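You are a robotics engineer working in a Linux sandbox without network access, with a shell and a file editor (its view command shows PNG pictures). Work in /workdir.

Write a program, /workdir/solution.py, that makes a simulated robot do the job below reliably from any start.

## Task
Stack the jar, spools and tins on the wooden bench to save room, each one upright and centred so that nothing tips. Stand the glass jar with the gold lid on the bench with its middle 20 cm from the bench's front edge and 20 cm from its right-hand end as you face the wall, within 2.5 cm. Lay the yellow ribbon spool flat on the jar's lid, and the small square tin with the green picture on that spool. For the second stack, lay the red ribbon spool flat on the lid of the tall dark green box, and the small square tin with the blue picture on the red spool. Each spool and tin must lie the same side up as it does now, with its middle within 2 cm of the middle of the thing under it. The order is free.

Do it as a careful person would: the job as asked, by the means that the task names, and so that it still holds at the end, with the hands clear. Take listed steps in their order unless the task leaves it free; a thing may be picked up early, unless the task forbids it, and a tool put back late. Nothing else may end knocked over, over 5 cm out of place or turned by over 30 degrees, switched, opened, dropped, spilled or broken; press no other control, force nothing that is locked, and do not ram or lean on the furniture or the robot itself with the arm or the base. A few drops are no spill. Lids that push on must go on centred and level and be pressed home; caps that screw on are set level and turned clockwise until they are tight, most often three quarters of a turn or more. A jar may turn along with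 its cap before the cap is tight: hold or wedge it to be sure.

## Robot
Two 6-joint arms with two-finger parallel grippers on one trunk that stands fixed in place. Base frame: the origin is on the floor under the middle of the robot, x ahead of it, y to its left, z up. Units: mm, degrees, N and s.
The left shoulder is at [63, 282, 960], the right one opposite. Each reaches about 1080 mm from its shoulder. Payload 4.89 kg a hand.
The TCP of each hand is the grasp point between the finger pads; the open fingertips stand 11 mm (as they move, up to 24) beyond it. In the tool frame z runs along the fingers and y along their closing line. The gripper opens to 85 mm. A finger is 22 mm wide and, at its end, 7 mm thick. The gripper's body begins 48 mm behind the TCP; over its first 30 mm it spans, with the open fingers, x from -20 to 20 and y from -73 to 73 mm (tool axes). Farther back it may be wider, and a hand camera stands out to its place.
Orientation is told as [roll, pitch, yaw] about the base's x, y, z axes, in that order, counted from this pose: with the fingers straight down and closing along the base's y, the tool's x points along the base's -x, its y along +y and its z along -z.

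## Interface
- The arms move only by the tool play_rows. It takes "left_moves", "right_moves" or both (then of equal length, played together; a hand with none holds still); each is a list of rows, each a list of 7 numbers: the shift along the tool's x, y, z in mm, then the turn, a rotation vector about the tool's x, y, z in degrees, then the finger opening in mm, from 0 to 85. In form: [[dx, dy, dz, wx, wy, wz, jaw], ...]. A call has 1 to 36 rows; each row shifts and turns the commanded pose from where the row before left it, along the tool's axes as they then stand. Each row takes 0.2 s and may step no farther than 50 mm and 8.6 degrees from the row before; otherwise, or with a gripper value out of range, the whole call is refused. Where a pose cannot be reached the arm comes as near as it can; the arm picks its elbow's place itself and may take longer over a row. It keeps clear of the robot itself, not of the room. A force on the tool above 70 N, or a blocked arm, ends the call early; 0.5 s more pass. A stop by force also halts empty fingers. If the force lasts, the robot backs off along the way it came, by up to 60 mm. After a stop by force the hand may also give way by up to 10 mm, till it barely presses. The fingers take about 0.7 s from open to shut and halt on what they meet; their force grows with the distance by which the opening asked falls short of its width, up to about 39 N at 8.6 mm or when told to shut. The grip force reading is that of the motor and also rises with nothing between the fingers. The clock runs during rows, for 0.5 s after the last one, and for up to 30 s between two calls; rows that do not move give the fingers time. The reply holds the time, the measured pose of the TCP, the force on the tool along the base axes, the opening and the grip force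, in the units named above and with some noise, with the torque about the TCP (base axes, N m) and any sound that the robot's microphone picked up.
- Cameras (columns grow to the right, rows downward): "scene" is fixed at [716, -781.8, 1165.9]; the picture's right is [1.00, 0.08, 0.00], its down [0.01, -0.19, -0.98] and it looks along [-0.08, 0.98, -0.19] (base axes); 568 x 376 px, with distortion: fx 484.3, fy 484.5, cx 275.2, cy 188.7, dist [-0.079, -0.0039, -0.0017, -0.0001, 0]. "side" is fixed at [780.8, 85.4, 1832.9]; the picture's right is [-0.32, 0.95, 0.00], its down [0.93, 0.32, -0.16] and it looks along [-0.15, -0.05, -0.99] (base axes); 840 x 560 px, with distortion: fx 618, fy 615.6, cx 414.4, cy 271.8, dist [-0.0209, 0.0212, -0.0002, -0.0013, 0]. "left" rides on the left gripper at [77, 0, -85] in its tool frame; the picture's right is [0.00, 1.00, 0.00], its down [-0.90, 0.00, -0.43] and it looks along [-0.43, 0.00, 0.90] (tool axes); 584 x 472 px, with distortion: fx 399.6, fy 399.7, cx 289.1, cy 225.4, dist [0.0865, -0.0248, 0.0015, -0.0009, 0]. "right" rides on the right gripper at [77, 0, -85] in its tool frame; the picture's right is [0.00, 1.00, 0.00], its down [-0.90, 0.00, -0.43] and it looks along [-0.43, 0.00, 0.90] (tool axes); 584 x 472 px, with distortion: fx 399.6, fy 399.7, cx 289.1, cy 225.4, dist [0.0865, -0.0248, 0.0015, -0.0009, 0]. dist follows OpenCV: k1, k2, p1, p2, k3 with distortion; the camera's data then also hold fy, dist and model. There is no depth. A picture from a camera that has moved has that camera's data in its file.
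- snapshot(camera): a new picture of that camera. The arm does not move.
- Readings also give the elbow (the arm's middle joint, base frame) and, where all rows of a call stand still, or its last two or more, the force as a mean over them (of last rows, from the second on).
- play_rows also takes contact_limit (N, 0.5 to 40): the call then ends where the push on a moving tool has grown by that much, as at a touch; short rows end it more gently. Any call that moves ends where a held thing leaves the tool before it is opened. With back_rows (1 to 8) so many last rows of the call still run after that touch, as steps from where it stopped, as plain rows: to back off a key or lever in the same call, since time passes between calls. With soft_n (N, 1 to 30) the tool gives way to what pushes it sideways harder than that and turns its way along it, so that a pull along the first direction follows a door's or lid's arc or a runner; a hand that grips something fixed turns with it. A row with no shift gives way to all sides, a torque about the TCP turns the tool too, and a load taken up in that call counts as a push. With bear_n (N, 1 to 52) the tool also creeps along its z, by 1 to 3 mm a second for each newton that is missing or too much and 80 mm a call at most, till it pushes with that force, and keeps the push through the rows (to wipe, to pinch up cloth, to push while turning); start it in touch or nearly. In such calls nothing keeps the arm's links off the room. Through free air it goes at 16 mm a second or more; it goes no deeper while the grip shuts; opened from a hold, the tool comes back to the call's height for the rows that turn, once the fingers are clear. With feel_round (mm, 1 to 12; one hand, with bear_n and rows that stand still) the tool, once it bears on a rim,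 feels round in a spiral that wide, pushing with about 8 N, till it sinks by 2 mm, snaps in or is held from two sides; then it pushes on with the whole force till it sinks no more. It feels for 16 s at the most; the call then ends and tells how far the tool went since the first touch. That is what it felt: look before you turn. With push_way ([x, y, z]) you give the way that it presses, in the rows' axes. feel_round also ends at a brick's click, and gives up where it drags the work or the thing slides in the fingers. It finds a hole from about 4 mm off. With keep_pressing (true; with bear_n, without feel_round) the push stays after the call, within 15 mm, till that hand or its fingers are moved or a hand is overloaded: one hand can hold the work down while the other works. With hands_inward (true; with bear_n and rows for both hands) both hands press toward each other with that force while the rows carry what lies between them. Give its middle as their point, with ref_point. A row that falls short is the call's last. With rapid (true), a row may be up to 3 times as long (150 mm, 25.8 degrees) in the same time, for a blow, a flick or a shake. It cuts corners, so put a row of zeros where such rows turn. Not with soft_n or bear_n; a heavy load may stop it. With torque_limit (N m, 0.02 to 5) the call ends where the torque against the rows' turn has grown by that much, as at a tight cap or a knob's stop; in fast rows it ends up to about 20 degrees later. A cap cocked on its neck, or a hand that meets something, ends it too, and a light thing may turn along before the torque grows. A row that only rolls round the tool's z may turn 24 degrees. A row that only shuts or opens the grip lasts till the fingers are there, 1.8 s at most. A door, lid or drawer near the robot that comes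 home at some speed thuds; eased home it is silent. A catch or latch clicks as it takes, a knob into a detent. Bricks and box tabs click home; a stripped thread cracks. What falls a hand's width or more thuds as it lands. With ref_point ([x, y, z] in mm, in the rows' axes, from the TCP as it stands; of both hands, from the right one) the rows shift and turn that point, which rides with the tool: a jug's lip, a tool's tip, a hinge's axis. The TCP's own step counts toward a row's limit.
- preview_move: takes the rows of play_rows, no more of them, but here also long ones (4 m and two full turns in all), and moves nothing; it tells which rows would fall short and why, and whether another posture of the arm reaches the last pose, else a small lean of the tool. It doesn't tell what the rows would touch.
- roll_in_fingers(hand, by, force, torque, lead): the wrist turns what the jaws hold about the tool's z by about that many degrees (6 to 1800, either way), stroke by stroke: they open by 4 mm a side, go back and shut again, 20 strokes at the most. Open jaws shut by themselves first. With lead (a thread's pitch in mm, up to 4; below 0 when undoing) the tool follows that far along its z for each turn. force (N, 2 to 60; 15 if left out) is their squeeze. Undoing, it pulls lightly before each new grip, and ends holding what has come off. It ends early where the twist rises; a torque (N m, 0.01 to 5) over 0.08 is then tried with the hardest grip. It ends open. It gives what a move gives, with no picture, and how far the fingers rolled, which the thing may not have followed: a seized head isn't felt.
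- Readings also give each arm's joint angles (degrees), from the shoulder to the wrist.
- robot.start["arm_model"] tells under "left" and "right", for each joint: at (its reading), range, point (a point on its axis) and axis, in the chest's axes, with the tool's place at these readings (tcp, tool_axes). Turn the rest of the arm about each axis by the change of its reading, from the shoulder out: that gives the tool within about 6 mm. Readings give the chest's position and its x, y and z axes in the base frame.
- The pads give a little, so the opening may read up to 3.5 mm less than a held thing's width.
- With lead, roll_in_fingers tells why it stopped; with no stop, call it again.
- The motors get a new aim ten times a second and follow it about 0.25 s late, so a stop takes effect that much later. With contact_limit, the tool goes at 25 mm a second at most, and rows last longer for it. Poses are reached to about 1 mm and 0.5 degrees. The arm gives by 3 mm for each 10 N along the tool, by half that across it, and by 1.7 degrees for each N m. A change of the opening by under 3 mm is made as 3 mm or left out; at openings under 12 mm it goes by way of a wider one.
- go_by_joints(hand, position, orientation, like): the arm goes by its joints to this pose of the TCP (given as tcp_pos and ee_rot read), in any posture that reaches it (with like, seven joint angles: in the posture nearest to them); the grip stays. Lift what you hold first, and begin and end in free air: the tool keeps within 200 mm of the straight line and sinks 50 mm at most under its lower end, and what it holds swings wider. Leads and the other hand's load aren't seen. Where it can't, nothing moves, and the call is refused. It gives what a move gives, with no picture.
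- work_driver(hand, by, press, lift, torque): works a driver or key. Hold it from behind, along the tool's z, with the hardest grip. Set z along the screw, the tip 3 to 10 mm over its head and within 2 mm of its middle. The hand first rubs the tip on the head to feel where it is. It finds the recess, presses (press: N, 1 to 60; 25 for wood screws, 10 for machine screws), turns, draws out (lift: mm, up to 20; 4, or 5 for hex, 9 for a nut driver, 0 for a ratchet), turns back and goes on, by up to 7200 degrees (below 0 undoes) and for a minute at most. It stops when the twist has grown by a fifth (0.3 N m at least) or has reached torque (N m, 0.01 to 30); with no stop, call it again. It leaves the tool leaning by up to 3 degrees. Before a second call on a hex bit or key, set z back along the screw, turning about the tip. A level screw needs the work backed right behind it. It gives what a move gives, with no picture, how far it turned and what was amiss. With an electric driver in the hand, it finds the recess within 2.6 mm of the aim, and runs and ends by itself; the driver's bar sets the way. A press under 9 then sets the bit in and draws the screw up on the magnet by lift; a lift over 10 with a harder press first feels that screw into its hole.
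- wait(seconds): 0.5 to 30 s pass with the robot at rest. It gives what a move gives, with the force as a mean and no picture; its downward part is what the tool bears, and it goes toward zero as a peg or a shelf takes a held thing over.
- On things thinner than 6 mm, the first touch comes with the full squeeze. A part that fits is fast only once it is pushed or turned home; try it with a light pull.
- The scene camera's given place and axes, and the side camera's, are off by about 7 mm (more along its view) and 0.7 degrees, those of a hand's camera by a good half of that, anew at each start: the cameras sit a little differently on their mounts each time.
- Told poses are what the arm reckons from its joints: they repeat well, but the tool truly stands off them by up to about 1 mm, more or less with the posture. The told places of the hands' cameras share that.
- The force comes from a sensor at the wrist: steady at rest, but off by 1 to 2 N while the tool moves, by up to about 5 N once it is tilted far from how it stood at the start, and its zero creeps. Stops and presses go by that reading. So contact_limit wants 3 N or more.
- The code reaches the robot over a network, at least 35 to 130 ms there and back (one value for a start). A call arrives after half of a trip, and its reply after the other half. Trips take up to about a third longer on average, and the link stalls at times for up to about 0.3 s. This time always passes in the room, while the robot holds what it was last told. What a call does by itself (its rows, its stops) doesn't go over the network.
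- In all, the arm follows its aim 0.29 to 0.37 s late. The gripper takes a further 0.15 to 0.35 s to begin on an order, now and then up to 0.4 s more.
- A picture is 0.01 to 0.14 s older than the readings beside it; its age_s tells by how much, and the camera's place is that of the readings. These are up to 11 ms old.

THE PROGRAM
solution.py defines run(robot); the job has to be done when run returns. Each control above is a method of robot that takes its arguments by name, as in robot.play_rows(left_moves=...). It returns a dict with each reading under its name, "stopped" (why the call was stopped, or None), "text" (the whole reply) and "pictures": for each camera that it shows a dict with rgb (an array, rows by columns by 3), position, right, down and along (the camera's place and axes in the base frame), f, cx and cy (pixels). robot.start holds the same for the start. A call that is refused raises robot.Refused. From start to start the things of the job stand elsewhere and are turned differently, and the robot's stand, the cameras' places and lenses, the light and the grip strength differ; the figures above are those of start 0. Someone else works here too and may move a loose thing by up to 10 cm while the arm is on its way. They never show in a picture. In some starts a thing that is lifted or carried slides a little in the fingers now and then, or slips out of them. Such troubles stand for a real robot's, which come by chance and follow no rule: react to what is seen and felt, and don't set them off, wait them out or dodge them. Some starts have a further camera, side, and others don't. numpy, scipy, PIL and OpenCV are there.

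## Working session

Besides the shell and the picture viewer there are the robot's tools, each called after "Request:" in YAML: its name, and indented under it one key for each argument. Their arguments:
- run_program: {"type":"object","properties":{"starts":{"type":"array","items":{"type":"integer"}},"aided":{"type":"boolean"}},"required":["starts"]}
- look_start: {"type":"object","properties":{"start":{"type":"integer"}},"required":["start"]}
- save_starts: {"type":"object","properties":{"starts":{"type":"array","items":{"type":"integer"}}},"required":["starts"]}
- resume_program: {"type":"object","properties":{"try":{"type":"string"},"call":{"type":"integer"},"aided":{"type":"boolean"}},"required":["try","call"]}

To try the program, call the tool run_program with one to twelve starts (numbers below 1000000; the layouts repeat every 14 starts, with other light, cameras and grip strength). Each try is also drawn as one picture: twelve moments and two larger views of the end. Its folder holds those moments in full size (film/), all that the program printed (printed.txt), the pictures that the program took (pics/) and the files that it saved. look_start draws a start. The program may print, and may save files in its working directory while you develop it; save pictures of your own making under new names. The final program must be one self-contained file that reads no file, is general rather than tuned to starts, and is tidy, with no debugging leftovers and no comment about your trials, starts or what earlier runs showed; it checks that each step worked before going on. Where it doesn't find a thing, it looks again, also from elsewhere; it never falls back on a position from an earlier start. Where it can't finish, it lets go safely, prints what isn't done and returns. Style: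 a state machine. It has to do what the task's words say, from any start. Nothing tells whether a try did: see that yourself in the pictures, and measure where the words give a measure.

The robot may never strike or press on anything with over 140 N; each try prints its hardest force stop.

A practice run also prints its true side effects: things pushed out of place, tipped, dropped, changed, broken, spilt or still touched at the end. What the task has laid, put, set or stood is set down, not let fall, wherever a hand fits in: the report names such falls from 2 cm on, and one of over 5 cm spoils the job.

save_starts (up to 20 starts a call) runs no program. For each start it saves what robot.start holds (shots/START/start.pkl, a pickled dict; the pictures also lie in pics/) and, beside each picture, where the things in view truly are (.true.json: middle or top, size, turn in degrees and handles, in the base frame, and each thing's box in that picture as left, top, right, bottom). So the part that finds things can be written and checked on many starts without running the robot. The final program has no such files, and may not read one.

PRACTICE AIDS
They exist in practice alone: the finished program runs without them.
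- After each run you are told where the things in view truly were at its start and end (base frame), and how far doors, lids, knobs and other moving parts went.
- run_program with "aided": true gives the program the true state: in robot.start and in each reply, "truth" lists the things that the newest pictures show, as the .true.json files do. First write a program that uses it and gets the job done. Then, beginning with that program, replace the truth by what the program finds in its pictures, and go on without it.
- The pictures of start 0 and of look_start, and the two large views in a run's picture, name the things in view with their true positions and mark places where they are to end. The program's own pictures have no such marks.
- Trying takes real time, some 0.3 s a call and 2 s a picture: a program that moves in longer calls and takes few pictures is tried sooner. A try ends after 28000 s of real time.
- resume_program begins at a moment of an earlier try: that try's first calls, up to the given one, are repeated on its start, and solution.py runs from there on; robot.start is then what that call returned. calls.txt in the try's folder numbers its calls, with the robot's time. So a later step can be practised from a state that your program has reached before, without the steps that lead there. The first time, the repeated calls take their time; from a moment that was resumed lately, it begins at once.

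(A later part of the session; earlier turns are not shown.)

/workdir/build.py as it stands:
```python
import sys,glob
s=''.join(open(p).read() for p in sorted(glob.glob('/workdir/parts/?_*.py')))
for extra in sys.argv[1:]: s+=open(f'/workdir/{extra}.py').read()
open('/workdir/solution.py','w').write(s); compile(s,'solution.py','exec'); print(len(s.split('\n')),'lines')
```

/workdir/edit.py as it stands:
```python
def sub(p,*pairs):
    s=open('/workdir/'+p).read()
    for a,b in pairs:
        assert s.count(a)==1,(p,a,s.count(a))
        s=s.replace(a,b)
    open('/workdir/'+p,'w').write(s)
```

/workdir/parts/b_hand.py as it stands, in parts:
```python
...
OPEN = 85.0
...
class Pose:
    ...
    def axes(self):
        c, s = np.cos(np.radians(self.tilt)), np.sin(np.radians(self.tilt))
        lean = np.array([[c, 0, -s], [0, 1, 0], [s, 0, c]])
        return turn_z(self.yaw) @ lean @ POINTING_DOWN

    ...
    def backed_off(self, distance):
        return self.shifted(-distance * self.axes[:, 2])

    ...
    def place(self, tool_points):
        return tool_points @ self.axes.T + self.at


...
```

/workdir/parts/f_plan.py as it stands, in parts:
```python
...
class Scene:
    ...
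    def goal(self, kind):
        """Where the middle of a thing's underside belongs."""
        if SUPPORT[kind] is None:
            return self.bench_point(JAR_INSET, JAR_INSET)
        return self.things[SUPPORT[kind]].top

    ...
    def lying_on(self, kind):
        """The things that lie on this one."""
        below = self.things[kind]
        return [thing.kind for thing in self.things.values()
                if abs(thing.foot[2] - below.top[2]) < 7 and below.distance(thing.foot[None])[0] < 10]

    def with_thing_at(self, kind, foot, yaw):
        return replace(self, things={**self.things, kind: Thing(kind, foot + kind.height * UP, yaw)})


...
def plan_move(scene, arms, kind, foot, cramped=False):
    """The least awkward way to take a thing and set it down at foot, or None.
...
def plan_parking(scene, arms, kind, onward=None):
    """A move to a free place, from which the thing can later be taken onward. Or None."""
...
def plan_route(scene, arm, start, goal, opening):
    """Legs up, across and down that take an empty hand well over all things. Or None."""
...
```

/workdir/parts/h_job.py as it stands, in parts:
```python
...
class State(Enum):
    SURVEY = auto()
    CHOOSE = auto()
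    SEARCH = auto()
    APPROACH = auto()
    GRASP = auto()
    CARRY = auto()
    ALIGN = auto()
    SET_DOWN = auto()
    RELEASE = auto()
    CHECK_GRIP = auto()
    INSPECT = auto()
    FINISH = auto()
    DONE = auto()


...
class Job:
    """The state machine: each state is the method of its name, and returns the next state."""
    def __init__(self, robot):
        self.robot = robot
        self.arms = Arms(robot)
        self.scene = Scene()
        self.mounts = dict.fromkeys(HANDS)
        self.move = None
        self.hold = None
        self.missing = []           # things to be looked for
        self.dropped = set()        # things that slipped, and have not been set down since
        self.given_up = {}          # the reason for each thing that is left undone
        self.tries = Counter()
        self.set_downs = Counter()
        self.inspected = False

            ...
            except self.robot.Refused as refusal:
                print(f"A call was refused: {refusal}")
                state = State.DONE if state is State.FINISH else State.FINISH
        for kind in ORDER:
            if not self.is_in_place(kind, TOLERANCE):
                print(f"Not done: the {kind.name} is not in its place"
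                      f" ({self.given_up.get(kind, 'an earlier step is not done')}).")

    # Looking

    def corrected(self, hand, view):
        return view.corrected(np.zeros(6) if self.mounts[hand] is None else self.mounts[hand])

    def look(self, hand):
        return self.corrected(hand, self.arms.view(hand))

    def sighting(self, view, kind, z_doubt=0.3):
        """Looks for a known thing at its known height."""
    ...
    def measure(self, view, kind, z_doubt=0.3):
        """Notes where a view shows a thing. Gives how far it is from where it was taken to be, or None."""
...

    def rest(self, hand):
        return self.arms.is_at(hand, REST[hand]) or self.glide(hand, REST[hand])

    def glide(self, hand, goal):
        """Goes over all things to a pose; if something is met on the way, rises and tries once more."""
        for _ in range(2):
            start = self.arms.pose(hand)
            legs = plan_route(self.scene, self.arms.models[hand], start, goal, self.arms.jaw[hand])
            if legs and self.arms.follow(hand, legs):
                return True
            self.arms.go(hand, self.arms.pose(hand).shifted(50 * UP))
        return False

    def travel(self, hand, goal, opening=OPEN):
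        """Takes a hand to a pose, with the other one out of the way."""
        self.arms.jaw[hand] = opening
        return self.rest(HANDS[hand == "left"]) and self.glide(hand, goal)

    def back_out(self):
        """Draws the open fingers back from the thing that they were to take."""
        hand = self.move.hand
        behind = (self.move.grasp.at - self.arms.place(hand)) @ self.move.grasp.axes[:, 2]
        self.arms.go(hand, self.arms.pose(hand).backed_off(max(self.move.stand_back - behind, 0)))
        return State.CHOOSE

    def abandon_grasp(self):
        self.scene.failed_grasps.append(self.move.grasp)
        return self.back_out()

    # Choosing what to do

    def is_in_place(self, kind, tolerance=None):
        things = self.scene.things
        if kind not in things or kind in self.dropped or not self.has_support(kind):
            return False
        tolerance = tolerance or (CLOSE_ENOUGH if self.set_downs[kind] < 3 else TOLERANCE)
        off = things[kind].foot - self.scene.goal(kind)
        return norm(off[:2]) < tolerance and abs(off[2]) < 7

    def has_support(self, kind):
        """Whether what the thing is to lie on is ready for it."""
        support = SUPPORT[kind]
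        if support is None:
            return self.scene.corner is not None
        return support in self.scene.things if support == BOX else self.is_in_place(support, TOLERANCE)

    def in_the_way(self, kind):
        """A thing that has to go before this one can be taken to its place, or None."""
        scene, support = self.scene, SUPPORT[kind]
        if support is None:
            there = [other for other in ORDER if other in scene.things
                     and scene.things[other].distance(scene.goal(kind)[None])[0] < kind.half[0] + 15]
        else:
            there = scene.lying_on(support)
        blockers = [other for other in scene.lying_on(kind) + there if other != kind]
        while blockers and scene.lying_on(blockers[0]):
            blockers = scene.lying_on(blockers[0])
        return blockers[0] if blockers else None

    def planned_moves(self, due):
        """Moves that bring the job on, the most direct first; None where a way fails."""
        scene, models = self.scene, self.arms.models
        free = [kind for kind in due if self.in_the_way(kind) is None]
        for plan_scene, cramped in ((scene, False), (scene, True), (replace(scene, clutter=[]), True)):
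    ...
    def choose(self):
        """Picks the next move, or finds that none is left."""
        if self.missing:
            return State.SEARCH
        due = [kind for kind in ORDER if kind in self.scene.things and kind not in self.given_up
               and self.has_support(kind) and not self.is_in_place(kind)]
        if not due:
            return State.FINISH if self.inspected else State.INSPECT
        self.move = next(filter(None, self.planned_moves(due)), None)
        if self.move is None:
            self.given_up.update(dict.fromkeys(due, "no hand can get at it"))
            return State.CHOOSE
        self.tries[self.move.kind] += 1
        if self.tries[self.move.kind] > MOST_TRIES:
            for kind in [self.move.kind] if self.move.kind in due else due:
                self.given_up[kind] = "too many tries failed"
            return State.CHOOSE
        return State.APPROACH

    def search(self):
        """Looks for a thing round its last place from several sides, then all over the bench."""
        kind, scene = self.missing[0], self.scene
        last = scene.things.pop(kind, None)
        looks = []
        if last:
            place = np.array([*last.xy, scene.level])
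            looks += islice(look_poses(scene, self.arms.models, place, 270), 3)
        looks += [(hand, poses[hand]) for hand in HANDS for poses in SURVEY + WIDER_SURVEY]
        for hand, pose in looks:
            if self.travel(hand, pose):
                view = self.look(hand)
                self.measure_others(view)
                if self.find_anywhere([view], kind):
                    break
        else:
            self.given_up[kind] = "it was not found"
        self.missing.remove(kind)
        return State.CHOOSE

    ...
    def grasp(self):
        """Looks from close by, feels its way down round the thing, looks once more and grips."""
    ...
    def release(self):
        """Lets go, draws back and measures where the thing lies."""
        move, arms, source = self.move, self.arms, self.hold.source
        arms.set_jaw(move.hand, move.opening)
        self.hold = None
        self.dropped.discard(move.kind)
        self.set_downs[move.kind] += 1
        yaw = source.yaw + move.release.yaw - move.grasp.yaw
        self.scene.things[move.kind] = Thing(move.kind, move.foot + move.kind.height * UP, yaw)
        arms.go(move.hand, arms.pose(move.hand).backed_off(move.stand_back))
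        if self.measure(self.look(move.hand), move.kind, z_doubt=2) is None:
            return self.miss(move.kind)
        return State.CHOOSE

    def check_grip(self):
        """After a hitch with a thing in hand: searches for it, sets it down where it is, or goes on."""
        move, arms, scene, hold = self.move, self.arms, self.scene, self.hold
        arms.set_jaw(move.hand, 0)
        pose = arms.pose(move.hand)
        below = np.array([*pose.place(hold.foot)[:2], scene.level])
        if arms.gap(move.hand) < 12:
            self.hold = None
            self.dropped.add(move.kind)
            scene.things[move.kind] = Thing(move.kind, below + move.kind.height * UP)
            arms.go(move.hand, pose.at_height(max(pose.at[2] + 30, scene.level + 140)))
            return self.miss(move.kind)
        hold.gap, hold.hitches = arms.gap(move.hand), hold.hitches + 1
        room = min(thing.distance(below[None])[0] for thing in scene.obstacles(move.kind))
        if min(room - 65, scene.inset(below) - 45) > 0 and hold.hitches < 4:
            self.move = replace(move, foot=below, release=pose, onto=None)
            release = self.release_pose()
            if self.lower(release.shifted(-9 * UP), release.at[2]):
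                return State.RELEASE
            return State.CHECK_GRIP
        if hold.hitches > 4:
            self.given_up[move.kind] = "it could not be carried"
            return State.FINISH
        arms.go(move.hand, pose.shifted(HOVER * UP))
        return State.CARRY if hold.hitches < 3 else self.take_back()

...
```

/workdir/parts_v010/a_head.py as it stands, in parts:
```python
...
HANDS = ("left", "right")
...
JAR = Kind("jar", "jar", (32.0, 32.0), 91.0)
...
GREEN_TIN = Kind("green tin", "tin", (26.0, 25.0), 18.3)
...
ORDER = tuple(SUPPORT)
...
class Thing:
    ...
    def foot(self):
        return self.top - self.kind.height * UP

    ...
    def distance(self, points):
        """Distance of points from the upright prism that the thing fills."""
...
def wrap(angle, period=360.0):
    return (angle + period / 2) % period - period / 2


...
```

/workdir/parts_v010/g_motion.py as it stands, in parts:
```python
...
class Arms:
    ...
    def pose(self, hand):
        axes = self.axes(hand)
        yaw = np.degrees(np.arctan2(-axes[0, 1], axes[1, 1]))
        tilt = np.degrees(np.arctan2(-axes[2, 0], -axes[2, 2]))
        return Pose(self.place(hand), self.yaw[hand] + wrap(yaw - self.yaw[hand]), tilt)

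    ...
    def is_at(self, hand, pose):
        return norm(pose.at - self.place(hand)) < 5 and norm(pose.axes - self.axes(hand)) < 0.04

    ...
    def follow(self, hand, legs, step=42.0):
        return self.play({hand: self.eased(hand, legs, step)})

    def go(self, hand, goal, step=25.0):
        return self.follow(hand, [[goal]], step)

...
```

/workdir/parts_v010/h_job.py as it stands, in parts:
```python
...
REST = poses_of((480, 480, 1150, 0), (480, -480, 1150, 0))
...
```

```bash
cd /workdir; for s in 0 1 2; do echo == $s; grep -A14 -m2 "MOVE .* tin" runs/011_start$s/log.txt | grep -v pic | cut -c1-170 | head -26; done; grep -B3 -A12 "carry -> CHECK" runs/011_start2/log.txt | cut -c1-200
```

```text
== 0
  MOVE green tin right grasp [797.3, -55.0, 871.1] y16 t0 release [816.3, -226.8, 990.5] y4 t0 open 78 cost 0 onto yellow spool
      rows 8 right t105.4 at [796.7, -54.9, 980.2] gap 78.3 F [0.4, 0.1, -0.2]  
    see yellow spool None
    see green tin [797.5, -55.5, 868.7] y1 q0.86 s0.93 shift 0.6
t105.4 approach -> GRASP cpu0.8
      rows 6 right t108.3 at [797.9, -55.9, 895.0] gap 78.3 F [0.2, 0.0, 0.0]  
    see green tin [797.4, -55.6, 868.4] y1 q0.81 s0.82 shift 0.1
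      rows 1 right t109.8 at [798.1, -55.9, 894.0] gap 78.3 F [0.3, -0.2, 0.2]  
      rows 5 right t111.6 at [796.7, -55.0, 870.1] gap 78.3 F [-0.1, -0.1, 0.5]  
    see green tin [796.3, -55.5, 868.0] y1 q0.66 s0.76 shift 1.3
      rows 1 right t114.4 at [796.8, -54.8, 871.1] gap 50.0 F [-0.3, 0.6, 2.5]  
      rows 1 right t116.0 at [797.0, -55.0, 870.0] gap 78.0 F [0.1, -0.2, -0.4]  
--
  MOVE blue tin left grasp [762.9, 209.0, 871.8] y36 t15 release [867.4, 170.2, 1008.7] y-8 t15 open 84 cost 8 onto red spool
      rows 12 left t155.5 at [739.7, 192.2, 977.3] gap 85.3 F [-0.1, -0.4, 0.0]  
    see red spool None
    see blue tin [766.4, 210.6, 866.0] y171 q0.76 s0.80 shift 1.3
t155.5 approach -> GRASP cpu0.6
      rows 6 left t158.2 at [760.1, 205.7, 892.4] gap 85.3 F [0.0, 0.2, -0.1]  
    see blue tin [766.7, 210.6, 866.2] y171 q0.78 s0.65 shift 0.3
      rows 1 left t159.4 at [760.0, 205.7, 892.5] gap 85.3 F [-0.1, 0.2, 0.2]  
      rows 5 left t161.2 at [763.8, 208.6, 870.6] gap 85.3 F [0.2, 0.1, 0.0]  
    see blue tin [766.6, 210.6, 866.2] y171 q0.82 s0.55 shift 0.1
      rows 1 left t163.6 at [763.7, 208.5, 870.9] gap 67.5 F [0.4, 0.3, 0.0]  
t163.6 grasp -> CARRY cpu0.2
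== 1
  MOVE green tin right grasp [837.8, 33.2, 870.8] y-9 t15 release [814.7, -226.8, 989.8] y4 t15 open 85.0 cost 6 onto yellow spool
      rows 12 right t105.3 at [809.0, 37.5, 976.6] gap 85.1 F [-0.1, -0.7, 0.0]  
    see yellow spool None
    see green tin [841.8, 32.3, 867.9] y141 q0.69 s0.79 shift 1.6
t105.3 approach -> GRASP cpu1.2
      rows 6 right t108.7 at [833.8, 34.1, 893.3] gap 85.1 F [-0.9, -0.4, 1.3]  
    see green tin [841.4, 32.7, 867.8] y141 q0.55 s0.62 shift 0.6
      rows 1 right t110.2 at [832.6, 34.3, 893.6] gap 85.1 F [0.0, -0.9, 0.4]  
      rows 5 right t112.0 at [838.6, 33.1, 869.7] gap 85.1 F [-0.3, -0.2, 0.1]  
    see green tin [840.7, 33.4, 868.0] y140 q0.50 s0.51 shift 1.1
      rows 1 right t115.0 at [838.4, 33.8, 872.2] gap 49.9 F [-1.8, 0.2, 5.2]  
      rows 1 right t117.0 at [838.4, 33.8, 872.3] gap 85.1 F [-0.4, -0.9, 0.3]  
--
  MOVE green tin right grasp [839.0, 33.1, 870.2] y171 t-15 release [817.4, -224.2, 989.8] y84 t-15 open 85.0 cost 21 onto yellow spool
      rows 36 right t127.5 at [808.7, 24.9, 977.0] gap 85.1 F [-0.1, -0.2, 0.2]  
      rows 8 right t129.9 at [810.5, 37.6, 976.1] gap 85.1 F [-0.4, -0.5, -0.1]  
    see yellow spool None
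    see green tin [858.9, 31.0, 868.4] y171 q0.71 s1.00 shift 31.2
t129.9 approach -> CHOOSE cpu1.3
t129.9 choose -> APPROACH cpu0.1
  MOVE green tin right grasp [856.6, 30.1, 870.8] y21 t15 release [814.7, -226.8, 989.8] y4 t15 open 85.0 cost 4 onto yellow spool
      rows 36 right t139.5 at [830.0, 20.7, 976.9] gap 85.1 F [-0.3, -0.4, -0.2]  
      rows 1 right t140.5 at [829.1, 20.0, 977.0] gap 85.1 F [-0.7, -0.2, -0.1]  
    see yellow spool None
    see green tin [859.0, 30.5, 867.4] y171 q0.64 s0.79 shift 0.7
t140.5 approach -> GRASP cpu0.9
== 2
  MOVE blue tin left grasp [855.6, 288.2, 873.4] y-6 t15 release [866.5, 169.6, 1010.8] y-8 t15 open 76 cost 10 onto red spool
      rows 7 left t133.9 at [827.4, 291.4, 979.3] gap 76.1 F [0.5, 0.1, 0.0]  
    see red spool None
    see blue tin [860.5, 288.0, 865.8] y69 q0.86 s0.81 shift 1.6
t133.9 approach -> GRASP cpu0.7
      rows 6 left t136.6 at [851.6, 288.9, 895.2] gap 76.1 F [0.5, 0.3, -0.2]  
    see blue tin [860.7, 288.4, 866.0] y69 q0.84 s0.67 shift 0.4
      rows 1 left t137.7 at [851.9, 289.0, 894.3] gap 76.1 F [0.5, 0.5, -0.4]  
      rows 5 left t139.3 at [856.4, 288.8, 873.2] gap 76.1 F [0.5, 0.6, 0.0]  
    see blue tin [860.8, 288.5, 866.3] y69 q0.86 s0.59 shift 0.2
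      rows 1 left t141.6 at [856.6, 288.9, 874.0] gap 54.7 F [0.3, 0.7, 2.4]  
      rows 1 left t142.9 at [856.8, 289.0, 873.2] gap 76.3 F [0.1, 0.4, -0.6]  
--
  MOVE blue tin left grasp [857.3, 288.7, 873.1] y-6 t15 release [866.5, 169.6, 1010.8] y-8 t15 open 76 cost 54 onto red spool
      rows 1 left t145.9 at [829.3, 292.1, 979.1] gap 76.3 F [0.5, 0.4, -0.4]  
    see red spool None
    see blue tin [863.8, 286.5, 865.8] y78 q0.82 s0.80 shift 7.4
t145.9 approach -> CHOOSE cpu0.7
t145.9 choose -> APPROACH cpu0.1
  MOVE blue tin left grasp [860.4, 286.4, 872.9] y3 t15 release [866.5, 169.6, 1010.8] y-8 t15 open 76 cost 65 onto red spool
      rows 3 left t148.1 at [831.5, 285.3, 979.1] gap 76.3 F [0.4, 0.5, -0.4]  
    see red spool None
    see blue tin [864.0, 286.6, 865.6] y78 q0.82 s0.81 shift 0.2
t148.1 approach -> GRASP cpu0.6
      rows 6 left t150.8 at [854.8, 286.0, 895.0] gap 76.3 F [0.1, 0.4, -0.1]  
t53.4 grasp -> CARRY cpu0.1
      rows 36 right t61.3 at [825.8, -158.3, 930.6] gap 57.6 F [0.0, 1.3, 4.4]  
      rows 14 right t64.8 at [815.9, -229.0, 930.8] gap 57.6 F [0.3, 2.0, 6.6]  
t64.8 carry -> CHECK_GRIP cpu0.1
      rows 1 right t65.7 at [815.9, -229.1, 930.8] gap 57.6 F [0.1, 1.7, 6.6]  
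      rows 24 right t67.0 at [815.9, -229.2, 930.8] gap 57.6 F [-0.6, -0.6, 1.1] stopped in row 4 (right hand): the force on the tool changed by as much as was asked; the commanded pose now l 
      rows 24 right t68.2 at [815.9, -228.9, 931.0] gap 57.6 F [-0.9, -0.7, 1.3] stopped in row 3 (right hand): the force on the tool changed by as much as was asked; the commanded pose now l 
t68.2 check_grip -> RELEASE cpu0.0
      rows 1 right t69.5 at [815.9, -228.9, 931.0] gap 79.9 F [-1.0, -1.0, 0.6]  
      rows 7 right t71.6 at [800.7, -230.3, 1040.1] gap 79.9 F [-1.2, -0.7, 0.3]  
    pic 9 right
    see jar [815.9, -229.8, 940.4] y0 q0.94 s0.85 shift 0.7
t71.6 release -> CHOOSE cpu0.0
t71.6 choose -> APPROACH cpu0.4
  MOVE yellow spool right grasp [733.9, -123.5, 867.2] y13 t0 release [815.9, -229.8, 957.9] y4 t0 open 85.0 cost 0 onto jar
      rows 7 right t74.2 at [733.2, -123.9, 977.2] gap 84.7 F [-0.7, -0.5, -0.2]  
```

```bash
cd /workdir; grep -A6 "MOVE green tin" runs/011_start2/log.txt | grep -v "pic\|spool None" | cut -c1-170 | sed -n 1,30p; grep -B8 "carry -> CHECK" runs/011_start2/log.txt | cut -c1-200 | head -8
```

```text
  MOVE green tin right grasp [840.7, 77.3, 871.3] y108 t38 release [809.9, -230.2, 990.7] y4 t38 open 81 cost 26 onto yellow spool
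      rows 32 left t258.7 at [480.8, 480.1, 1152.9] gap 76.1 F [0.2, -0.3, -0.1]  
      rows 28 right t265.0 at [849.7, 47.9, 910.1] gap 80.9 F [1.0, -0.1, -1.2]  
    see green tin [842.3, 75.9, 869.6] y243 q0.59 s0.37 shift 7.8
t265.0 approach -> CHOOSE cpu0.5
--
  MOVE green tin right grasp [844.1, 70.3, 872.3] y108 t38 release [809.9, -230.2, 990.7] y4 t38 open 81 cost 26 onto yellow spool
      rows 2 right t266.9 at [854.1, 40.5, 912.0] gap 81.1 F [1.6, -0.4, -1.1]  
    see green tin [842.9, 75.0, 869.7] y63 q0.63 s0.36 shift 1.2
t266.9 approach -> GRASP cpu0.5
      rows 2 right t268.5 at [851.2, 50.7, 899.2] gap 80.9 F [1.4, -0.8, -1.2]  
--
  MOVE green tin right grasp [844.8, 67.5, 872.4] y-72 t-38 release [817.2, -235.5, 990.7] y-76 t-38 open 81 cost 30 onto yellow spool
      rows 4 right t278.6 at [853.9, 38.8, 961.4] gap 80.9 F [1.4, -0.3, -1.6]  
      rows 4 right t279.9 at [852.9, 37.9, 986.9] gap 80.9 F [1.6, -0.2, -1.9]  
t279.9 approach -> CHOOSE cpu0.0
t279.9 choose -> APPROACH cpu0.2
  MOVE green tin right grasp [844.8, 67.5, 872.4] y108 t38 release [809.9, -230.2, 990.7] y4 t38 open 81 cost 71 onto yellow spool
      rows 4 right t281.2 at [850.8, 36.8, 1002.6] gap 80.9 F [1.1, -0.3, -1.2]  
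      rows 4 right t282.3 at [848.7, 36.9, 1010.0] gap 80.9 F [1.4, -1.1, -1.3]  
t282.3 approach -> CHOOSE cpu0.0
t282.3 choose -> APPROACH cpu0.3
  MOVE green tin right grasp [844.8, 67.5, 872.4] y-72 t-38 release [817.2, -235.5, 990.7] y-76 t-38 open 81 cost 75 onto yellow spool
      rows 4 right t283.8 at [846.7, 35.9, 1016.9] gap 80.9 F [1.5, -0.7, -1.5]  
      rows 4 right t284.8 at [845.4, 35.9, 1023.9] gap 80.9 F [1.0, -0.3, -1.5]  
t284.8 approach -> CHOOSE cpu0.0
t284.8 choose -> APPROACH cpu0.2
  MOVE green tin right grasp [844.8, 67.5, 872.4] y108 t38 release [809.9, -230.2, 990.7] y4 t38 open 81 cost 116 onto yellow spool
      rows 4 right t286.1 at [844.0, 34.8, 1031.4] gap 80.9 F [1.3, -1.0, -1.5]  
      rows 4 right t287.3 at [842.7, 34.6, 1038.6] gap 80.9 F [0.9, -0.9, -1.1]  
      rows 1 right t47.9 at [742.2, 95.5, 967.6] gap 80.4 F [-0.7, -1.0, 0.5]  
      rows 13 right t51.2 at [750.0, 100.0, 905.6] gap 80.4 F [-0.8, -1.4, 0.5]  
    pic 8 right
    see jar None
      rows 1 right t53.4 at [749.8, 99.9, 905.5] gap 63.6 F [-0.8, -0.7, 0.4]  
t53.4 grasp -> CARRY cpu0.1
      rows 36 right t61.3 at [825.8, -158.3, 930.6] gap 57.6 F [0.0, 1.3, 4.4]  
      rows 14 right t64.8 at [815.9, -229.0, 930.8] gap 57.6 F [0.3, 2.0, 6.6]  
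```

```bash
cd /workdir; python3 - <<'EOF'
from edit import sub
s=open('parts/h_job.py').read()
a=s.index("    def rest(self, hand):"); b=s.index("    def abandon_grasp(self):")
s=s[:a]+'''    def glide(self, hand, goal):
        """Goes over all things to a pose. Tells whether it got there."""
        legs = plan_route(self.scene, self.arms.models[hand], self.arms.pose(hand), goal, self.arms.jaw[hand])
        return bool(legs) and self.arms.follow(hand, legs)

    def rest(self, hand):
        """Goes to the resting pose; where that fails, draws back a little and tries again."""
        for _ in range(3):
            if self.arms.is_at(hand, REST[hand]) or self.glide(hand, REST[hand]):
                return True
            self.arms.go(hand, self.arms.pose(hand).backed_off(40))
        return False

    def travel(self, hand, goal, opening=OPEN):
        """Goes to a pose, if need be by way of the resting pose, with the other hand out of the way."""
        self.arms.jaw[hand] = opening
        if not self.rest(HANDS[hand == "left"]):
            return False
        return self.glide(hand, goal) or (self.rest(hand) and self.glide(hand, goal))

    def back_out(self):
        """Draws the open fingers back from the thing that they were to take, and looks at it anew."""
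        move = self.move
        behind = (move.grasp.at - self.arms.place(move.hand)) @ move.grasp.axes[:, 2]
        self.arms.go(move.hand, self.arms.pose(move.hand).backed_off(max(move.stand_back - behind, 0)))
        self.measure(self.look(move.hand), move.kind, z_doubt=1)
        return State.CHOOSE

'''+s[b:]
open('parts/h_job.py','w').write(s)
EOF
export OMP_NUM_THREADS=1 OPENBLAS_NUM_THREADS=1; time python3 t_mc4.py land 224 1234;  time python3 t_mc4.py mover 420 013
```

```text
[(('blue tin', 'NONE'), 1), (('blue tin', 'cramped'), 1), (('blue tin', 'cramped-askew'), 3), (('blue tin', 'direct'), 50), (('blue tin', 'noclutter'), 1), (('green tin', 'NONE'), 7), (('green tin', 'cramped'), 6), (('green tin', 'cramped-askew'), 8), (('green tin', 'direct'), 35), (('red spool', 'cramped'), 2), (('red spool', 'direct'), 52), (('red spool', 'noclutter'), 2), (('yellow spool', 'direct'), 56)]
14 0 green tin NONE [ 894. -214.] [80. 17.] 197 24 7.3 None 0
16 2 green tin cramped-askew [ 841. -164.] [26. 67.] 34 4 0.7 91 30
20 6 green tin cramped-askew [ 894. -162.] [26. 68.] 44 9 0.5 96 30
22 8 green tin NONE [ 865. -243.] [47. 37.] 32 2 4.5 None 0
26 12 green tin NONE [ 862. -188.] [46. 41.] 24 1 5.4 None 0
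52 10 blue tin cramped-askew [944. 191.] [27. 74.] 187 14 0.3 152 30
78 8 green tin NONE [ 864. -230.] [47. 50.] 205 6 6.1 None 0
79 9 green tin NONE [ 875. -295.] [59. 35.] 37 10 5.1 None 0
80 10 green tin NONE [ 911. -219.] [48. 63.] 81 14 9.1 None 0
82 12 green tin cramped-askew [ 841. -163.] [25. 66.] 338 13 0.6 89 15
87 3 red spool noclutter [912. 207.] [41. 87.] 1 5 0.8 11 0
100 2 blue tin cramped-askew [908. 240.] [38. 70.] 104 6 0.4 107 30
103 5 blue tin noclutter [912. 201.] [44. 82.] 37 14 0.8 48 0
128 2 green tin cramped-askew [ 808. -157.] [-7. 73.] 156 8 1.3 85 45
133 7 green tin cramped-askew [ 877. -234.] [58. 48.] 130 19 0.6 137 45
135 9 green tin cramped-askew [ 845. -261.] [29. 69.] 313 12 0.9 87 30
137 11 green tin NONE [ 865. -289.] [49. 41.] 154 1 8.1 None 0
139 13 green tin cramped-askew [ 867. -270.] [49. 62.] 51 21 0.7 86 30
143 3 red spool noclutter [917. 207.] [46. 87.] 182 2 0.9 10 0
164 10 blue tin cramped-askew [919. 189.] [ 2. 72.] 344 9 0.6 92 30
166 12 blue tin NONE [944. 213.] [74. 42.] 339 4 4.3 None 0
190 8 green tin cramped-askew [ 864. -216.] [46. 65.] 320 22 1.3 89 30
[(('jar', 'direct'), 140), (('red spool', 'direct'), 140), (('yellow spool', 'direct'), 140)]
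real	0m58.318s
user	1m45.343s
sys	0m0.439s

real	1m44.410s
user	3m19.782s
sys	0m0.170s
```

```bash
cd /workdir; python3 - <<'EOF'
from edit import sub
sub('parts/f_plan.py',
("""    def with_thing_at(self""","""    def topmost(self, kind):
        \"\"\"The top of the stack that a thing carries, or the thing itself.\"\"\"
        above = self.lying_on(kind)
        return self.topmost(above[0]) if above else kind

    def neighbour(self, kind):
        \"\"\"The nearest other thing of the job that stands on the bench close by, or None.\"\"\"
        place = self.things[kind].foot[None]
        gaps = {other: thing.distance(place)[0] for other, thing in self.things.items()
                if other in ORDER and other != kind and thing.foot[2] < self.level + 7}
        return min((other for other in gaps if gaps[other] < 100), key=gaps.get, default=None)

    def with_thing_at(self"""))
sub('parts/h_job.py',
("    SEARCH = auto()\n","    SEARCH = auto()\n    MAKE_ROOM = auto()\n"),
("        self.dropped = set() ","        self.to_park = []           # things to be set aside, in this order\n        self.dropped = set() "),
("""        while blockers and scene.lying_on(blockers[0]):
            blockers = scene.lying_on(blockers[0])
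        return blockers[0] if blockers else None

    def planned_moves(self, due):
        \"\"\"Moves that bring the job on, the most direct first; None where a way fails.\"\"\"
        scene, models = self.scene, self.arms.models
""","""        return scene.topmost(blockers[0]) if blockers else None

    def due(self):
        \"\"\"The things whose turn has come.\"\"\"
        return [kind for kind in ORDER if kind in self.scene.things and kind not in self.given_up
                and self.has_support(kind) and not self.is_in_place(kind)]

    def planned_moves(self, due):
        \"\"\"Moves that bring the job on, the most direct first; None where a way fails.\"\"\"
        scene, models = self.scene, self.arms.models
        if self.to_park:
            yield plan_parking(scene, models, scene.topmost(self.to_park[0]))
            return
"""),
("""        due = [kind for kind in ORDER if kind in self.scene.things and kind not in self.given_up
               and self.has_support(kind) and not self.is_in_place(kind)]
        if not due:
""","""        due = self.due()
        if not due:
"""),
("""            self.given_up.update(dict.fromkeys(due, "no hand can get at it"))
            return State.CHOOSE
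        self.tries""","""            return State.MAKE_ROOM
        self.tries"""),
("""                self.given_up[kind] = "too many tries failed"
            return State.CHOOSE
        return State.APPROACH
""","""                self.give_up(kind, "too many tries failed")
            return State.CHOOSE
        return State.APPROACH

    def make_room(self):
        \"\"\"No hand can get at a thing: has its neighbour set aside, and then the thing itself.\"\"\"
        kind = self.to_park[-1] if self.to_park else self.due()[0]
        neighbour = self.scene.neighbour(kind)
        if neighbour and not self.to_park:
            self.to_park = [neighbour, kind]
        else:
            self.give_up(kind, "no hand can get at it")
        return State.CHOOSE
"""),
("""            self.given_up[kind] = "it was not found"
""","""            self.give_up(kind, "it was not found")
"""),
("""            self.given_up[move.kind] = "it could not be carried"
""","""            self.give_up(move.kind, "it could not be carried")
"""),
("""    # Looking
""","""    def give_up(self, kind, reason):
        self.given_up[kind] = reason
        self.to_park = []

    # Looking
"""),
("""        self.set_downs[move.kind] += 1
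""","""        self.set_downs[move.kind] += 1
        if self.to_park[:1] == [move.kind]:
            self.to_park.pop(0)
"""),
)
EOF
cat > crowd.py <<'EOF'


# dev: first put the green tin behind the jar's goal
_pm = Job.planned_moves
def _pm2(self, due):
    if not self.set_downs[GREEN_TIN]:
        sc = self.scene
        m = plan_move(sc, self.arms.models, GREEN_TIN, sc.goal(JAR) + [62, 42, 0])
        m.release = replace(m.release, yaw=m.grasp.yaw + wrap(15 - sc.things[GREEN_TIN].yaw, 90))
        yield m
    else:
        yield from _pm(self, due)
Job.planned_moves = _pm2
EOF
python3 build.py devlog crowd
```

```text
1785 lines
```

Request:
run_program:
  starts: [5,9]
  aided: true

```text
start 5: the program ran to its end; ended at 261 s after 128 calls; force stops 0; side effects: none; picture: runs/012_start5/film.png
truly, at the start (base frame, mm): tack jar middle [774.0, 50.0, 894.0], turned 33.0 degrees; wrapping bench top [1015.0, 320.0, 850.0], turned 180.0 degrees; ribbon spool middle [674.0, -59.0, 864.0], turned -132.0 degrees; pill box middle [825.0, -174.0, 855.0], turned -163.0 degrees; ribbon spool middle [672.0, 170.0, 864.0], turned 36.0 degrees; candle box lid middle [870.0, 120.0, 949.0], turned 180.0 degrees; pill box middle [851.0, 316.0, 855.0], turned 174.0 degrees; lid middle [774.0, 50.0, 934.0], turned 33.0 degrees; green pill box lid middle [825.0, -174.0, 865.0], turned to -0.0 degrees (shut 0.0, open 115.0); ribbon spool middle [720.0, 350.0, 864.0], turned 180.0 degrees; spare tack middle [759.0, 40.0, 861.0], turned 129.0 degrees; spare tack middle [756.0, 53.0, 861.0], turned 98.0 degrees; spare tack middle [770.0, 44.0, 861.0], turned -76.0 degrees; spare tack middle [784.0, 34.0, 861.0], turned -57.0 degrees; spare tack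 middle [768.0, 54.0, 861.0], turned -107.0 degrees
truly, at the end (base frame, mm): tack jar middle [814.0, -278.0, 894.0], turned 10.0 degrees; wrapping bench top [1015.0, 320.0, 850.0], turned 180.0 degrees; ribbon spool middle [814.0, -279.0, 955.0], turned -151.0 degrees; pill box middle [814.0, -278.0, 975.0], turned -180.0 degrees; ribbon spool middle [869.0, 120.0, 973.0], turned 35.0 degrees; candle box lid middle [870.0, 120.0, 949.0], turned 180.0 degrees; pill box middle [868.0, 120.0, 992.0], turned 169.0 degrees; ribbon spool middle [720.0, 350.0, 864.0], turned 180.0 degrees; green pill box lid middle [814.0, -278.0, 984.0], turned to -0.0 degrees (shut 0.0, open 115.0); lid middle [814.0, -278.0, 934.0], turned 10.0 degrees
truly, parts that move: green pill box lid turns from 0 (shut) to 115 (open) degrees: -0 at the start, -0 to -0 on the way, -0 at the end; blue pill box lid turns from 0 (shut) to 115 (open) degrees: -0 at the start, -0 to 0.1 on the way, -0 at the end; pink mirror compact lid turns from 0 (shut) to 115 (open) degrees: -0 at the start, -0 to -0 on the way, -0 at the end; tool drawer slides from 0 (shut) to 360 (open) mm: 0 at the start, 0 to 0 on the way, 0 at the end; hanger plate slides from 0 (shut) to 8 (open) mm: -0 at the start, -0 to -0 on the way, -0 at the end; black nail slides from 0 (shut) to 21 (open) mm: 0 at the start, 0 to 0 on the way, 0 at the end; brass nail slides from 0 (shut) to 15 (open) mm: 0 at the start, 0 to 0 on the way, 0 at the end; steel nail slides from 0 (shut) to 18 (open) mm: 0 at the start, 0 to 0 on the way, 0 at the end
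t=260.9 grasp>choose(blue tin)

start 9: the program ran to its end; ended at 265 s after 128 calls; force stops 0; side effects: none; picture: runs/012_start9/film.png
truly, at the start (base frame, mm): tack jar middle [750.0, 0.0, 894.0], turned 180.0 degrees; wrapping bench top [1015.0, 270.0, 850.0], turned 180.0 degrees; ribbon spool middle [661.0, -97.0, 864.0], turned 21.0 degrees; pill box middle [851.0, -49.0, 855.0], turned 12.0 degrees; ribbon spool middle [683.0, 93.0, 864.0], turned -19.0 degrees; candle box lid middle [870.0, 70.0, 949.0], turned 180.0 degrees; pill box middle [841.0, 318.0, 855.0], turned 154.0 degrees; ribbon spool middle [720.0, 300.0, 864.0], turned 180.0 degrees; lid middle [750.0, 0.0, 934.0], turned 180.0 degrees
truly, at the end (base frame, mm): tack jar middle [818.0, -328.0, 894.0], turned 156.0 degrees; wrapping bench top [1015.0, 270.0, 850.0], turned 180.0 degrees; ribbon spool middle [818.0, -327.0, 955.0], turned 6.0 degrees; pill box middle [819.0, -327.0, 975.0], turned -3.0 degrees; ribbon spool middle [870.0, 70.0, 973.0], turned -16.0 degrees; candle box lid middle [870.0, 70.0, 949.0], turned 180.0 degrees; pill box middle [868.0, 70.0, 992.0], turned 166.0 degrees; green pill box lid middle [819.0, -327.0, 984.0], turned to -0.0 degrees (shut 0.0, open 115.0); ribbon spool middle [720.0, 300.0, 864.0], turned 180.0 degrees; lid middle [818.0, -328.0, 934.0], turned 156.0 degrees
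truly, parts that move: green pill box lid turns from 0 (shut) to 115 (open) degrees: -0 at the start, -0 to -0 on the way, -0 at the end; blue pill box lid turns from 0 (shut) to 115 (open) degrees: -0 at the start, -0 to -0 on the way, -0 at the end; pink mirror compact lid turns from 0 (shut) to 115 (open) degrees: -0 at the start, -0 to -0 on the way, -0 at the end; tool drawer slides from 0 (shut) to 360 (open) mm: 0 at the start, 0 to 0 on the way, 0 at the end; hanger plate slides from 0 (shut) to 8 (open) mm: -0 at the start, -0 to -0 on the way, -0 at the end; black nail slides from 0 (shut) to 21 (open) mm: 0 at the start, 0 to 0 on the way, 0 at the end; brass nail slides from 0 (shut) to 15 (open) mm: 0 at the start, 0 to 0 on the way, 0 at the end; dowel peg slides from 0 (shut) to 16 (open) mm: 0 at the start, 0 to 0 on the way, 0 at the end
t=265.4 grasp>choose(blue tin) carry>check_g(green ti) check_grip>choose(green ti) search>choose(green ti)
```

```bash
cd /workdir; for s in 5 9; do grep "MOVE\|MAKE" runs/012_start$s/log.txt | cut -c1-170; done; grep -A14 "MOVE blue tin" runs/012_start5/log.txt | cut -c1-150 | head -24
```

```text
  MOVE green tin right grasp [823.0, -174.3, 872.9] y17 t0 release [876.9, -235.7, 872.8] y15 t0 open 66 cost 1 onto None
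  MOVE red spool left grasp [670.7, 171.8, 869.7] y-10 t15 release [868.6, 122.3, 978.7] y-11 t15 open 85.0 cost 4 onto dark green box
  MOVE blue tin left grasp [846.6, 318.4, 875.7] y-5 t15 release [865.8, 121.7, 1012.7] y-11 t15 open 62 cost 4 onto red spool
  MOVE blue tin left grasp [872.2, 370.2, 875.0] y-3 t15 release [865.8, 121.7, 1012.7] y-11 t15 open 62 cost 5 onto red spool
  MOVE green tin right grasp [877.0, -235.0, 872.9] y15 t0 release [844.9, -127.7, 872.9] y11 t0 open 66 cost 1 onto None
  MOVE jar right grasp [773.5, 51.9, 905.8] y25 t8 release [814.9, -277.7, 905.8] y1 t8 open 80 cost 2 onto None
  MOVE yellow spool right grasp [673.4, -59.6, 866.6] y20 t0 release [813.4, -277.8, 958.0] y1 t0 open 85.0 cost 0 onto jar
  MOVE green tin right grasp [845.0, -128.0, 872.5] y11 t0 release [813.4, -278.4, 991.9] y1 t0 open 66 cost 0 onto yellow spool
  MOVE green tin right grasp [847.1, -49.5, 874.5] y12 t8 release [877.3, -285.3, 874.5] y15 t8 open 66 cost 3 onto None
  MOVE red spool left grasp [681.0, 92.4, 870.0] y-17 t15 release [867.6, 70.0, 979.0] y-15 t15 open 85.0 cost 4 onto dark green box
  MOVE blue tin left grasp [835.0, 321.1, 876.1] y-25 t22 release [864.0, 70.8, 1012.8] y-15 t22 open 62 cost 9 onto red spool
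  MOVE blue tin left grasp [814.5, 268.5, 875.7] y-26 t22 release [864.0, 70.8, 1012.8] y-15 t22 open 62 cost 9 onto red spool
  MOVE green tin right grasp [878.7, -284.6, 872.9] y15 t0 release [847.2, -177.2, 872.9] y8 t0 open 66 cost 1 onto None
  MOVE jar right grasp [749.9, 0.5, 905.9] y22 t0 release [817.2, -327.2, 905.9] y-3 t0 open 80 cost 1 onto None
  MOVE yellow spool right grasp [661.1, -96.6, 867.6] y17 t0 release [817.8, -327.1, 958.9] y-3 t0 open 85.0 cost 1 onto jar
  MOVE green tin right grasp [853.1, -194.6, 873.6] y11 t0 release [817.9, -326.3, 992.7] y-3 t0 open 66 cost 1 onto yellow spool
  MOVE blue tin left grasp [846.6, 318.4, 875.7] y-5 t15 release [865.8, 121.7, 1012.7] y-11 t15 open 62 cost 4 onto red spool
      rows 9 left t94.4 at [817.9, 320.4, 982.0] gap 61.9 F [0.7, 0.7, 0.7]  
    pic 15 left
    see red spool None
    see blue tin [851.3, 316.9, 865.5] y175 q0.92 s0.81 shift 1.3
t94.4 approach -> GRASP cpu0.7
      rows 6 left t97.0 at [840.9, 317.3, 898.3] gap 61.9 F [0.4, 0.8, 0.7]  
    pic 16 left
    see blue tin None
      rows 6 left t99.3 at [818.6, 319.5, 982.0] gap 61.9 F [0.8, 0.3, -0.7]  
    pic 17 left
    see blue tin [876.3, 369.9, 865.1] y177 q0.86 s0.75 shift 59.7
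t99.3 grasp -> CHOOSE cpu0.7
t99.3 choose -> APPROACH cpu0.1
  MOVE blue tin left grasp [872.2, 370.2, 875.0] y-3 t15 release [865.8, 121.7, 1012.7] y-11 t15 open 62 cost 5 onto red spool
      rows 4 left t101.3 at [844.4, 371.9, 979.8] gap 61.9 F [0.1, 0.4, 0.3]  
    pic 18 left
    see red spool None
    see blue tin [876.6, 369.7, 865.1] y177 q0.89 s0.81 shift 0.4
t101.3 approach -> GRASP cpu0.7
      rows 6 left t103.9 at [866.1, 370.3, 898.2] gap 61.9 F [0.6, 0.1, 1.0]  
    pic 19 left
    see blue tin [876.9, 369.4, 865.4] y177 q0.91 s0.66 shift 0.4
      rows 1 left t104.9 at [866.8, 369.6, 898.4] gap 61.9 F [-0.2, 0.8, 0.6]  
```

```bash
cd /workdir; cat >> crowd.py <<'EOF'
_itw = Job.in_the_way
Job.in_the_way = lambda self, kind: None if kind == JAR and not self.set_downs[JAR] else _itw(self, kind)
EOF
sed -i 's/\[62, 42, 0\]/[66, 42, 0]/' crowd.py; python3 build.py devlog crowd
```

```text
1787 lines
```

Request:
run_program:
  starts: [5,8]
  aided: true

```text
start 5: the program ran to its end; ended at 240 s after 114 calls; force stops 0; side effects: none; picture: runs/013_start5/film.png
truly, at the start (base frame, mm): tack jar middle [774.0, 50.0, 894.0], turned 33.0 degrees; wrapping bench top [1015.0, 320.0, 850.0], turned 180.0 degrees; ribbon spool middle [674.0, -59.0, 864.0], turned -132.0 degrees; pill box middle [825.0, -174.0, 855.0], turned -163.0 degrees; ribbon spool middle [672.0, 170.0, 864.0], turned 36.0 degrees; candle box lid middle [870.0, 120.0, 949.0], turned 180.0 degrees; pill box middle [851.0, 316.0, 855.0], turned 174.0 degrees; lid middle [774.0, 50.0, 934.0], turned 33.0 degrees; green pill box lid middle [825.0, -174.0, 865.0], turned to -0.0 degrees (shut 0.0, open 115.0); ribbon spool middle [720.0, 350.0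, 864.0], turned 180.0 degrees; spare tack middle [759.0, 40.0, 861.0], turned 129.0 degrees; spare tack middle [756.0, 53.0, 861.0], turned 98.0 degrees; spare tack middle [770.0, 44.0, 861.0], turned -76.0 degrees; spare tack middle [784.0, 34.0, 861.0], turned -57.0 degrees; spare tack middle [768.0, 54.0, 861.0], turned -107.0 degrees
truly, at the end (base frame, mm): tack jar middle [815.0, -278.0, 894.0], turned 10.0 degrees; wrapping bench top [1015.0, 320.0, 850.0], turned 180.0 degrees; ribbon spool middle [815.0, -278.0, 955.0], turned -152.0 degrees; pill box middle [815.0, -278.0, 975.0], turned 120.0 degrees; ribbon spool middle [870.0, 120.0, 973.0], turned 35.0 degrees; candle box lid middle [870.0, 120.0, 949.0], turned 180.0 degrees; pill box middle [869.0, 120.0, 992.0], turned 169.0 degrees; ribbon spool middle [720.0, 350.0, 864.0], turned 180.0 degrees; green pill box lid middle [815.0, -277.0, 984.0], turned to -0.0 degrees (shut 0.0, open 115.0); lid middle [815.0, -278.0, 934.0], turned 10.0 degrees
truly, parts that move: green pill box lid turns from 0 (shut) to 115 (open) degrees: -0 at the start, -0 to -0 on the way, -0 at the end; blue pill box lid turns from 0 (shut) to 115 (open) degrees: -0 at the start, -0 to -0 on the way, -0 at the end; pink mirror compact lid turns from 0 (shut) to 115 (open) degrees: -0 at the start, -0 to -0 on the way, -0 at the end; tool drawer slides from 0 (shut) to 360 (open) mm: 0 at the start, 0 to 0 on the way, 0 at the end; hanger plate slides from 0 (shut) to 8 (open) mm: -0 at the start, -0 to -0 on the way, -0 at the end; black nail slides from 0 (shut) to 21 (open) mm: 0 at the start, 0 to 0 on the way, 0 at the end; brass nail slides from 0 (shut) to 15 (open) mm: 0 at the start, 0 to 0 on the way, 0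 at the end; steel nail slides from 0 (shut) to 18 (open) mm: 0 at the start, 0 to 0 on the way, 0 at the end
t=240.3 grasp>choose(green ti)

start 8: the program ran to its end; ended at 435 s after 206 calls; force stops 0; side effects: none; picture: runs/013_start8/film.png
truly, at the start (base frame, mm): tack jar middle [734.0, 68.0, 894.0], turned -84.0 degrees; wrapping bench top [1015.0, 320.0, 850.0], turned 180.0 degrees; ribbon spool middle [656.0, -120.0, 864.0], turned -166.0 degrees; pill box middle [841.0, -162.0, 855.0], turned -25.0 degrees; ribbon spool middle [844.0, 3.0, 864.0], turned -145.0 degrees; candle box lid middle [870.0, 120.0, 949.0], turned 180.0 degrees; pill box middle [772.0, 178.0, 855.0], turned 72.0 degrees; lid middle [734.0, 68.0, 934.0], turned -84.0 degrees; green pill box lid middle [841.0, -162.0, 865.0], turned to -0.0 degrees (shut 0.0, open 115.0); blue pill box lid middle [772.0, 178.0, 863.0], turned to -0.0 degrees (shut 0.0, open 115.0); ribbon spool middle [720.0, 350.0, 864.0], turned 180.0 degrees; candle box middle [870.0, 120.0, 902.0], turned 180.0 degrees; pink mirror compact lid middle [970.0, -160.0, 860.0], turned to -0.0 degrees (shut 0.0, open 115.0); mirror compact middle [970.0, -160.0, 853.0], turned -90.0 degrees
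truly, at the end (base frame, mm): tack jar middle [816.0, -278.0, 894.0], turned -104.0 degrees; wrapping bench top [1015.0, 320.0, 850.0], turned 180.0 degrees; ribbon spool middle [816.0, -277.0, 955.0], turned 172.0 degrees; pill box middle [816.0, -278.0, 975.0], turned 1.0 degrees; ribbon spool middle [871.0, 119.0, 973.0], turned 180.0 degrees; candle box lid middle [870.0, 120.0, 949.0], turned -180.0 degrees; pill box middle [871.0, 118.0, 992.0], turned 169.0 degrees; ribbon spool middle [720.0, 350.0, 864.0], turned 180.0 degrees; green pill box lid middle [816.0, -278.0, 984.0], turned to -0.0 degrees (shut 0.0, open 115.0); lid middle [816.0, -278.0, 934.0], turned -104.0 degrees
truly, parts that move: green pill box lid turns from 0 (shut) to 115 (open) degrees: -0 at the start, -0 to -0 on the way, -0 at the end; blue pill box lid turns from 0 (shut) to 115 (open) degrees: -0 at the start, -0 to -0 on the way, -0 at the end; pink mirror compact lid turns from 0 (shut) to 115 (open) degrees: -0 at the start, -0 to -0 on the way, -0 at the end; tool drawer slides from 0 (shut) to 360 (open) mm: 0 at the start, 0 to 0 on the way, 0 at the end; turntable switch turns from -10 (shut) to 10 (open) degrees: -10 at the start, -10 to -10 on the way, -10 at the end; hanger plate slides from 0 (shut) to 8 (open) mm: -0 at the start, -0 to -0 on the way, -0 at the end; steel frame pin slides from 0 (shut) to 8 (open) mm: 0 at the start, 0 to 0 on the way, 0 at the end; black nail slides from 0 (shut) to 21 (open) mm: 0 at the start, 0 to 0 on the way, 0 at the end
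t=435.3 make_room>choose() carry>check_g(green ti) check_grip>choose(green ti) search>choose(green ti) grasp>choose(green ti)
```

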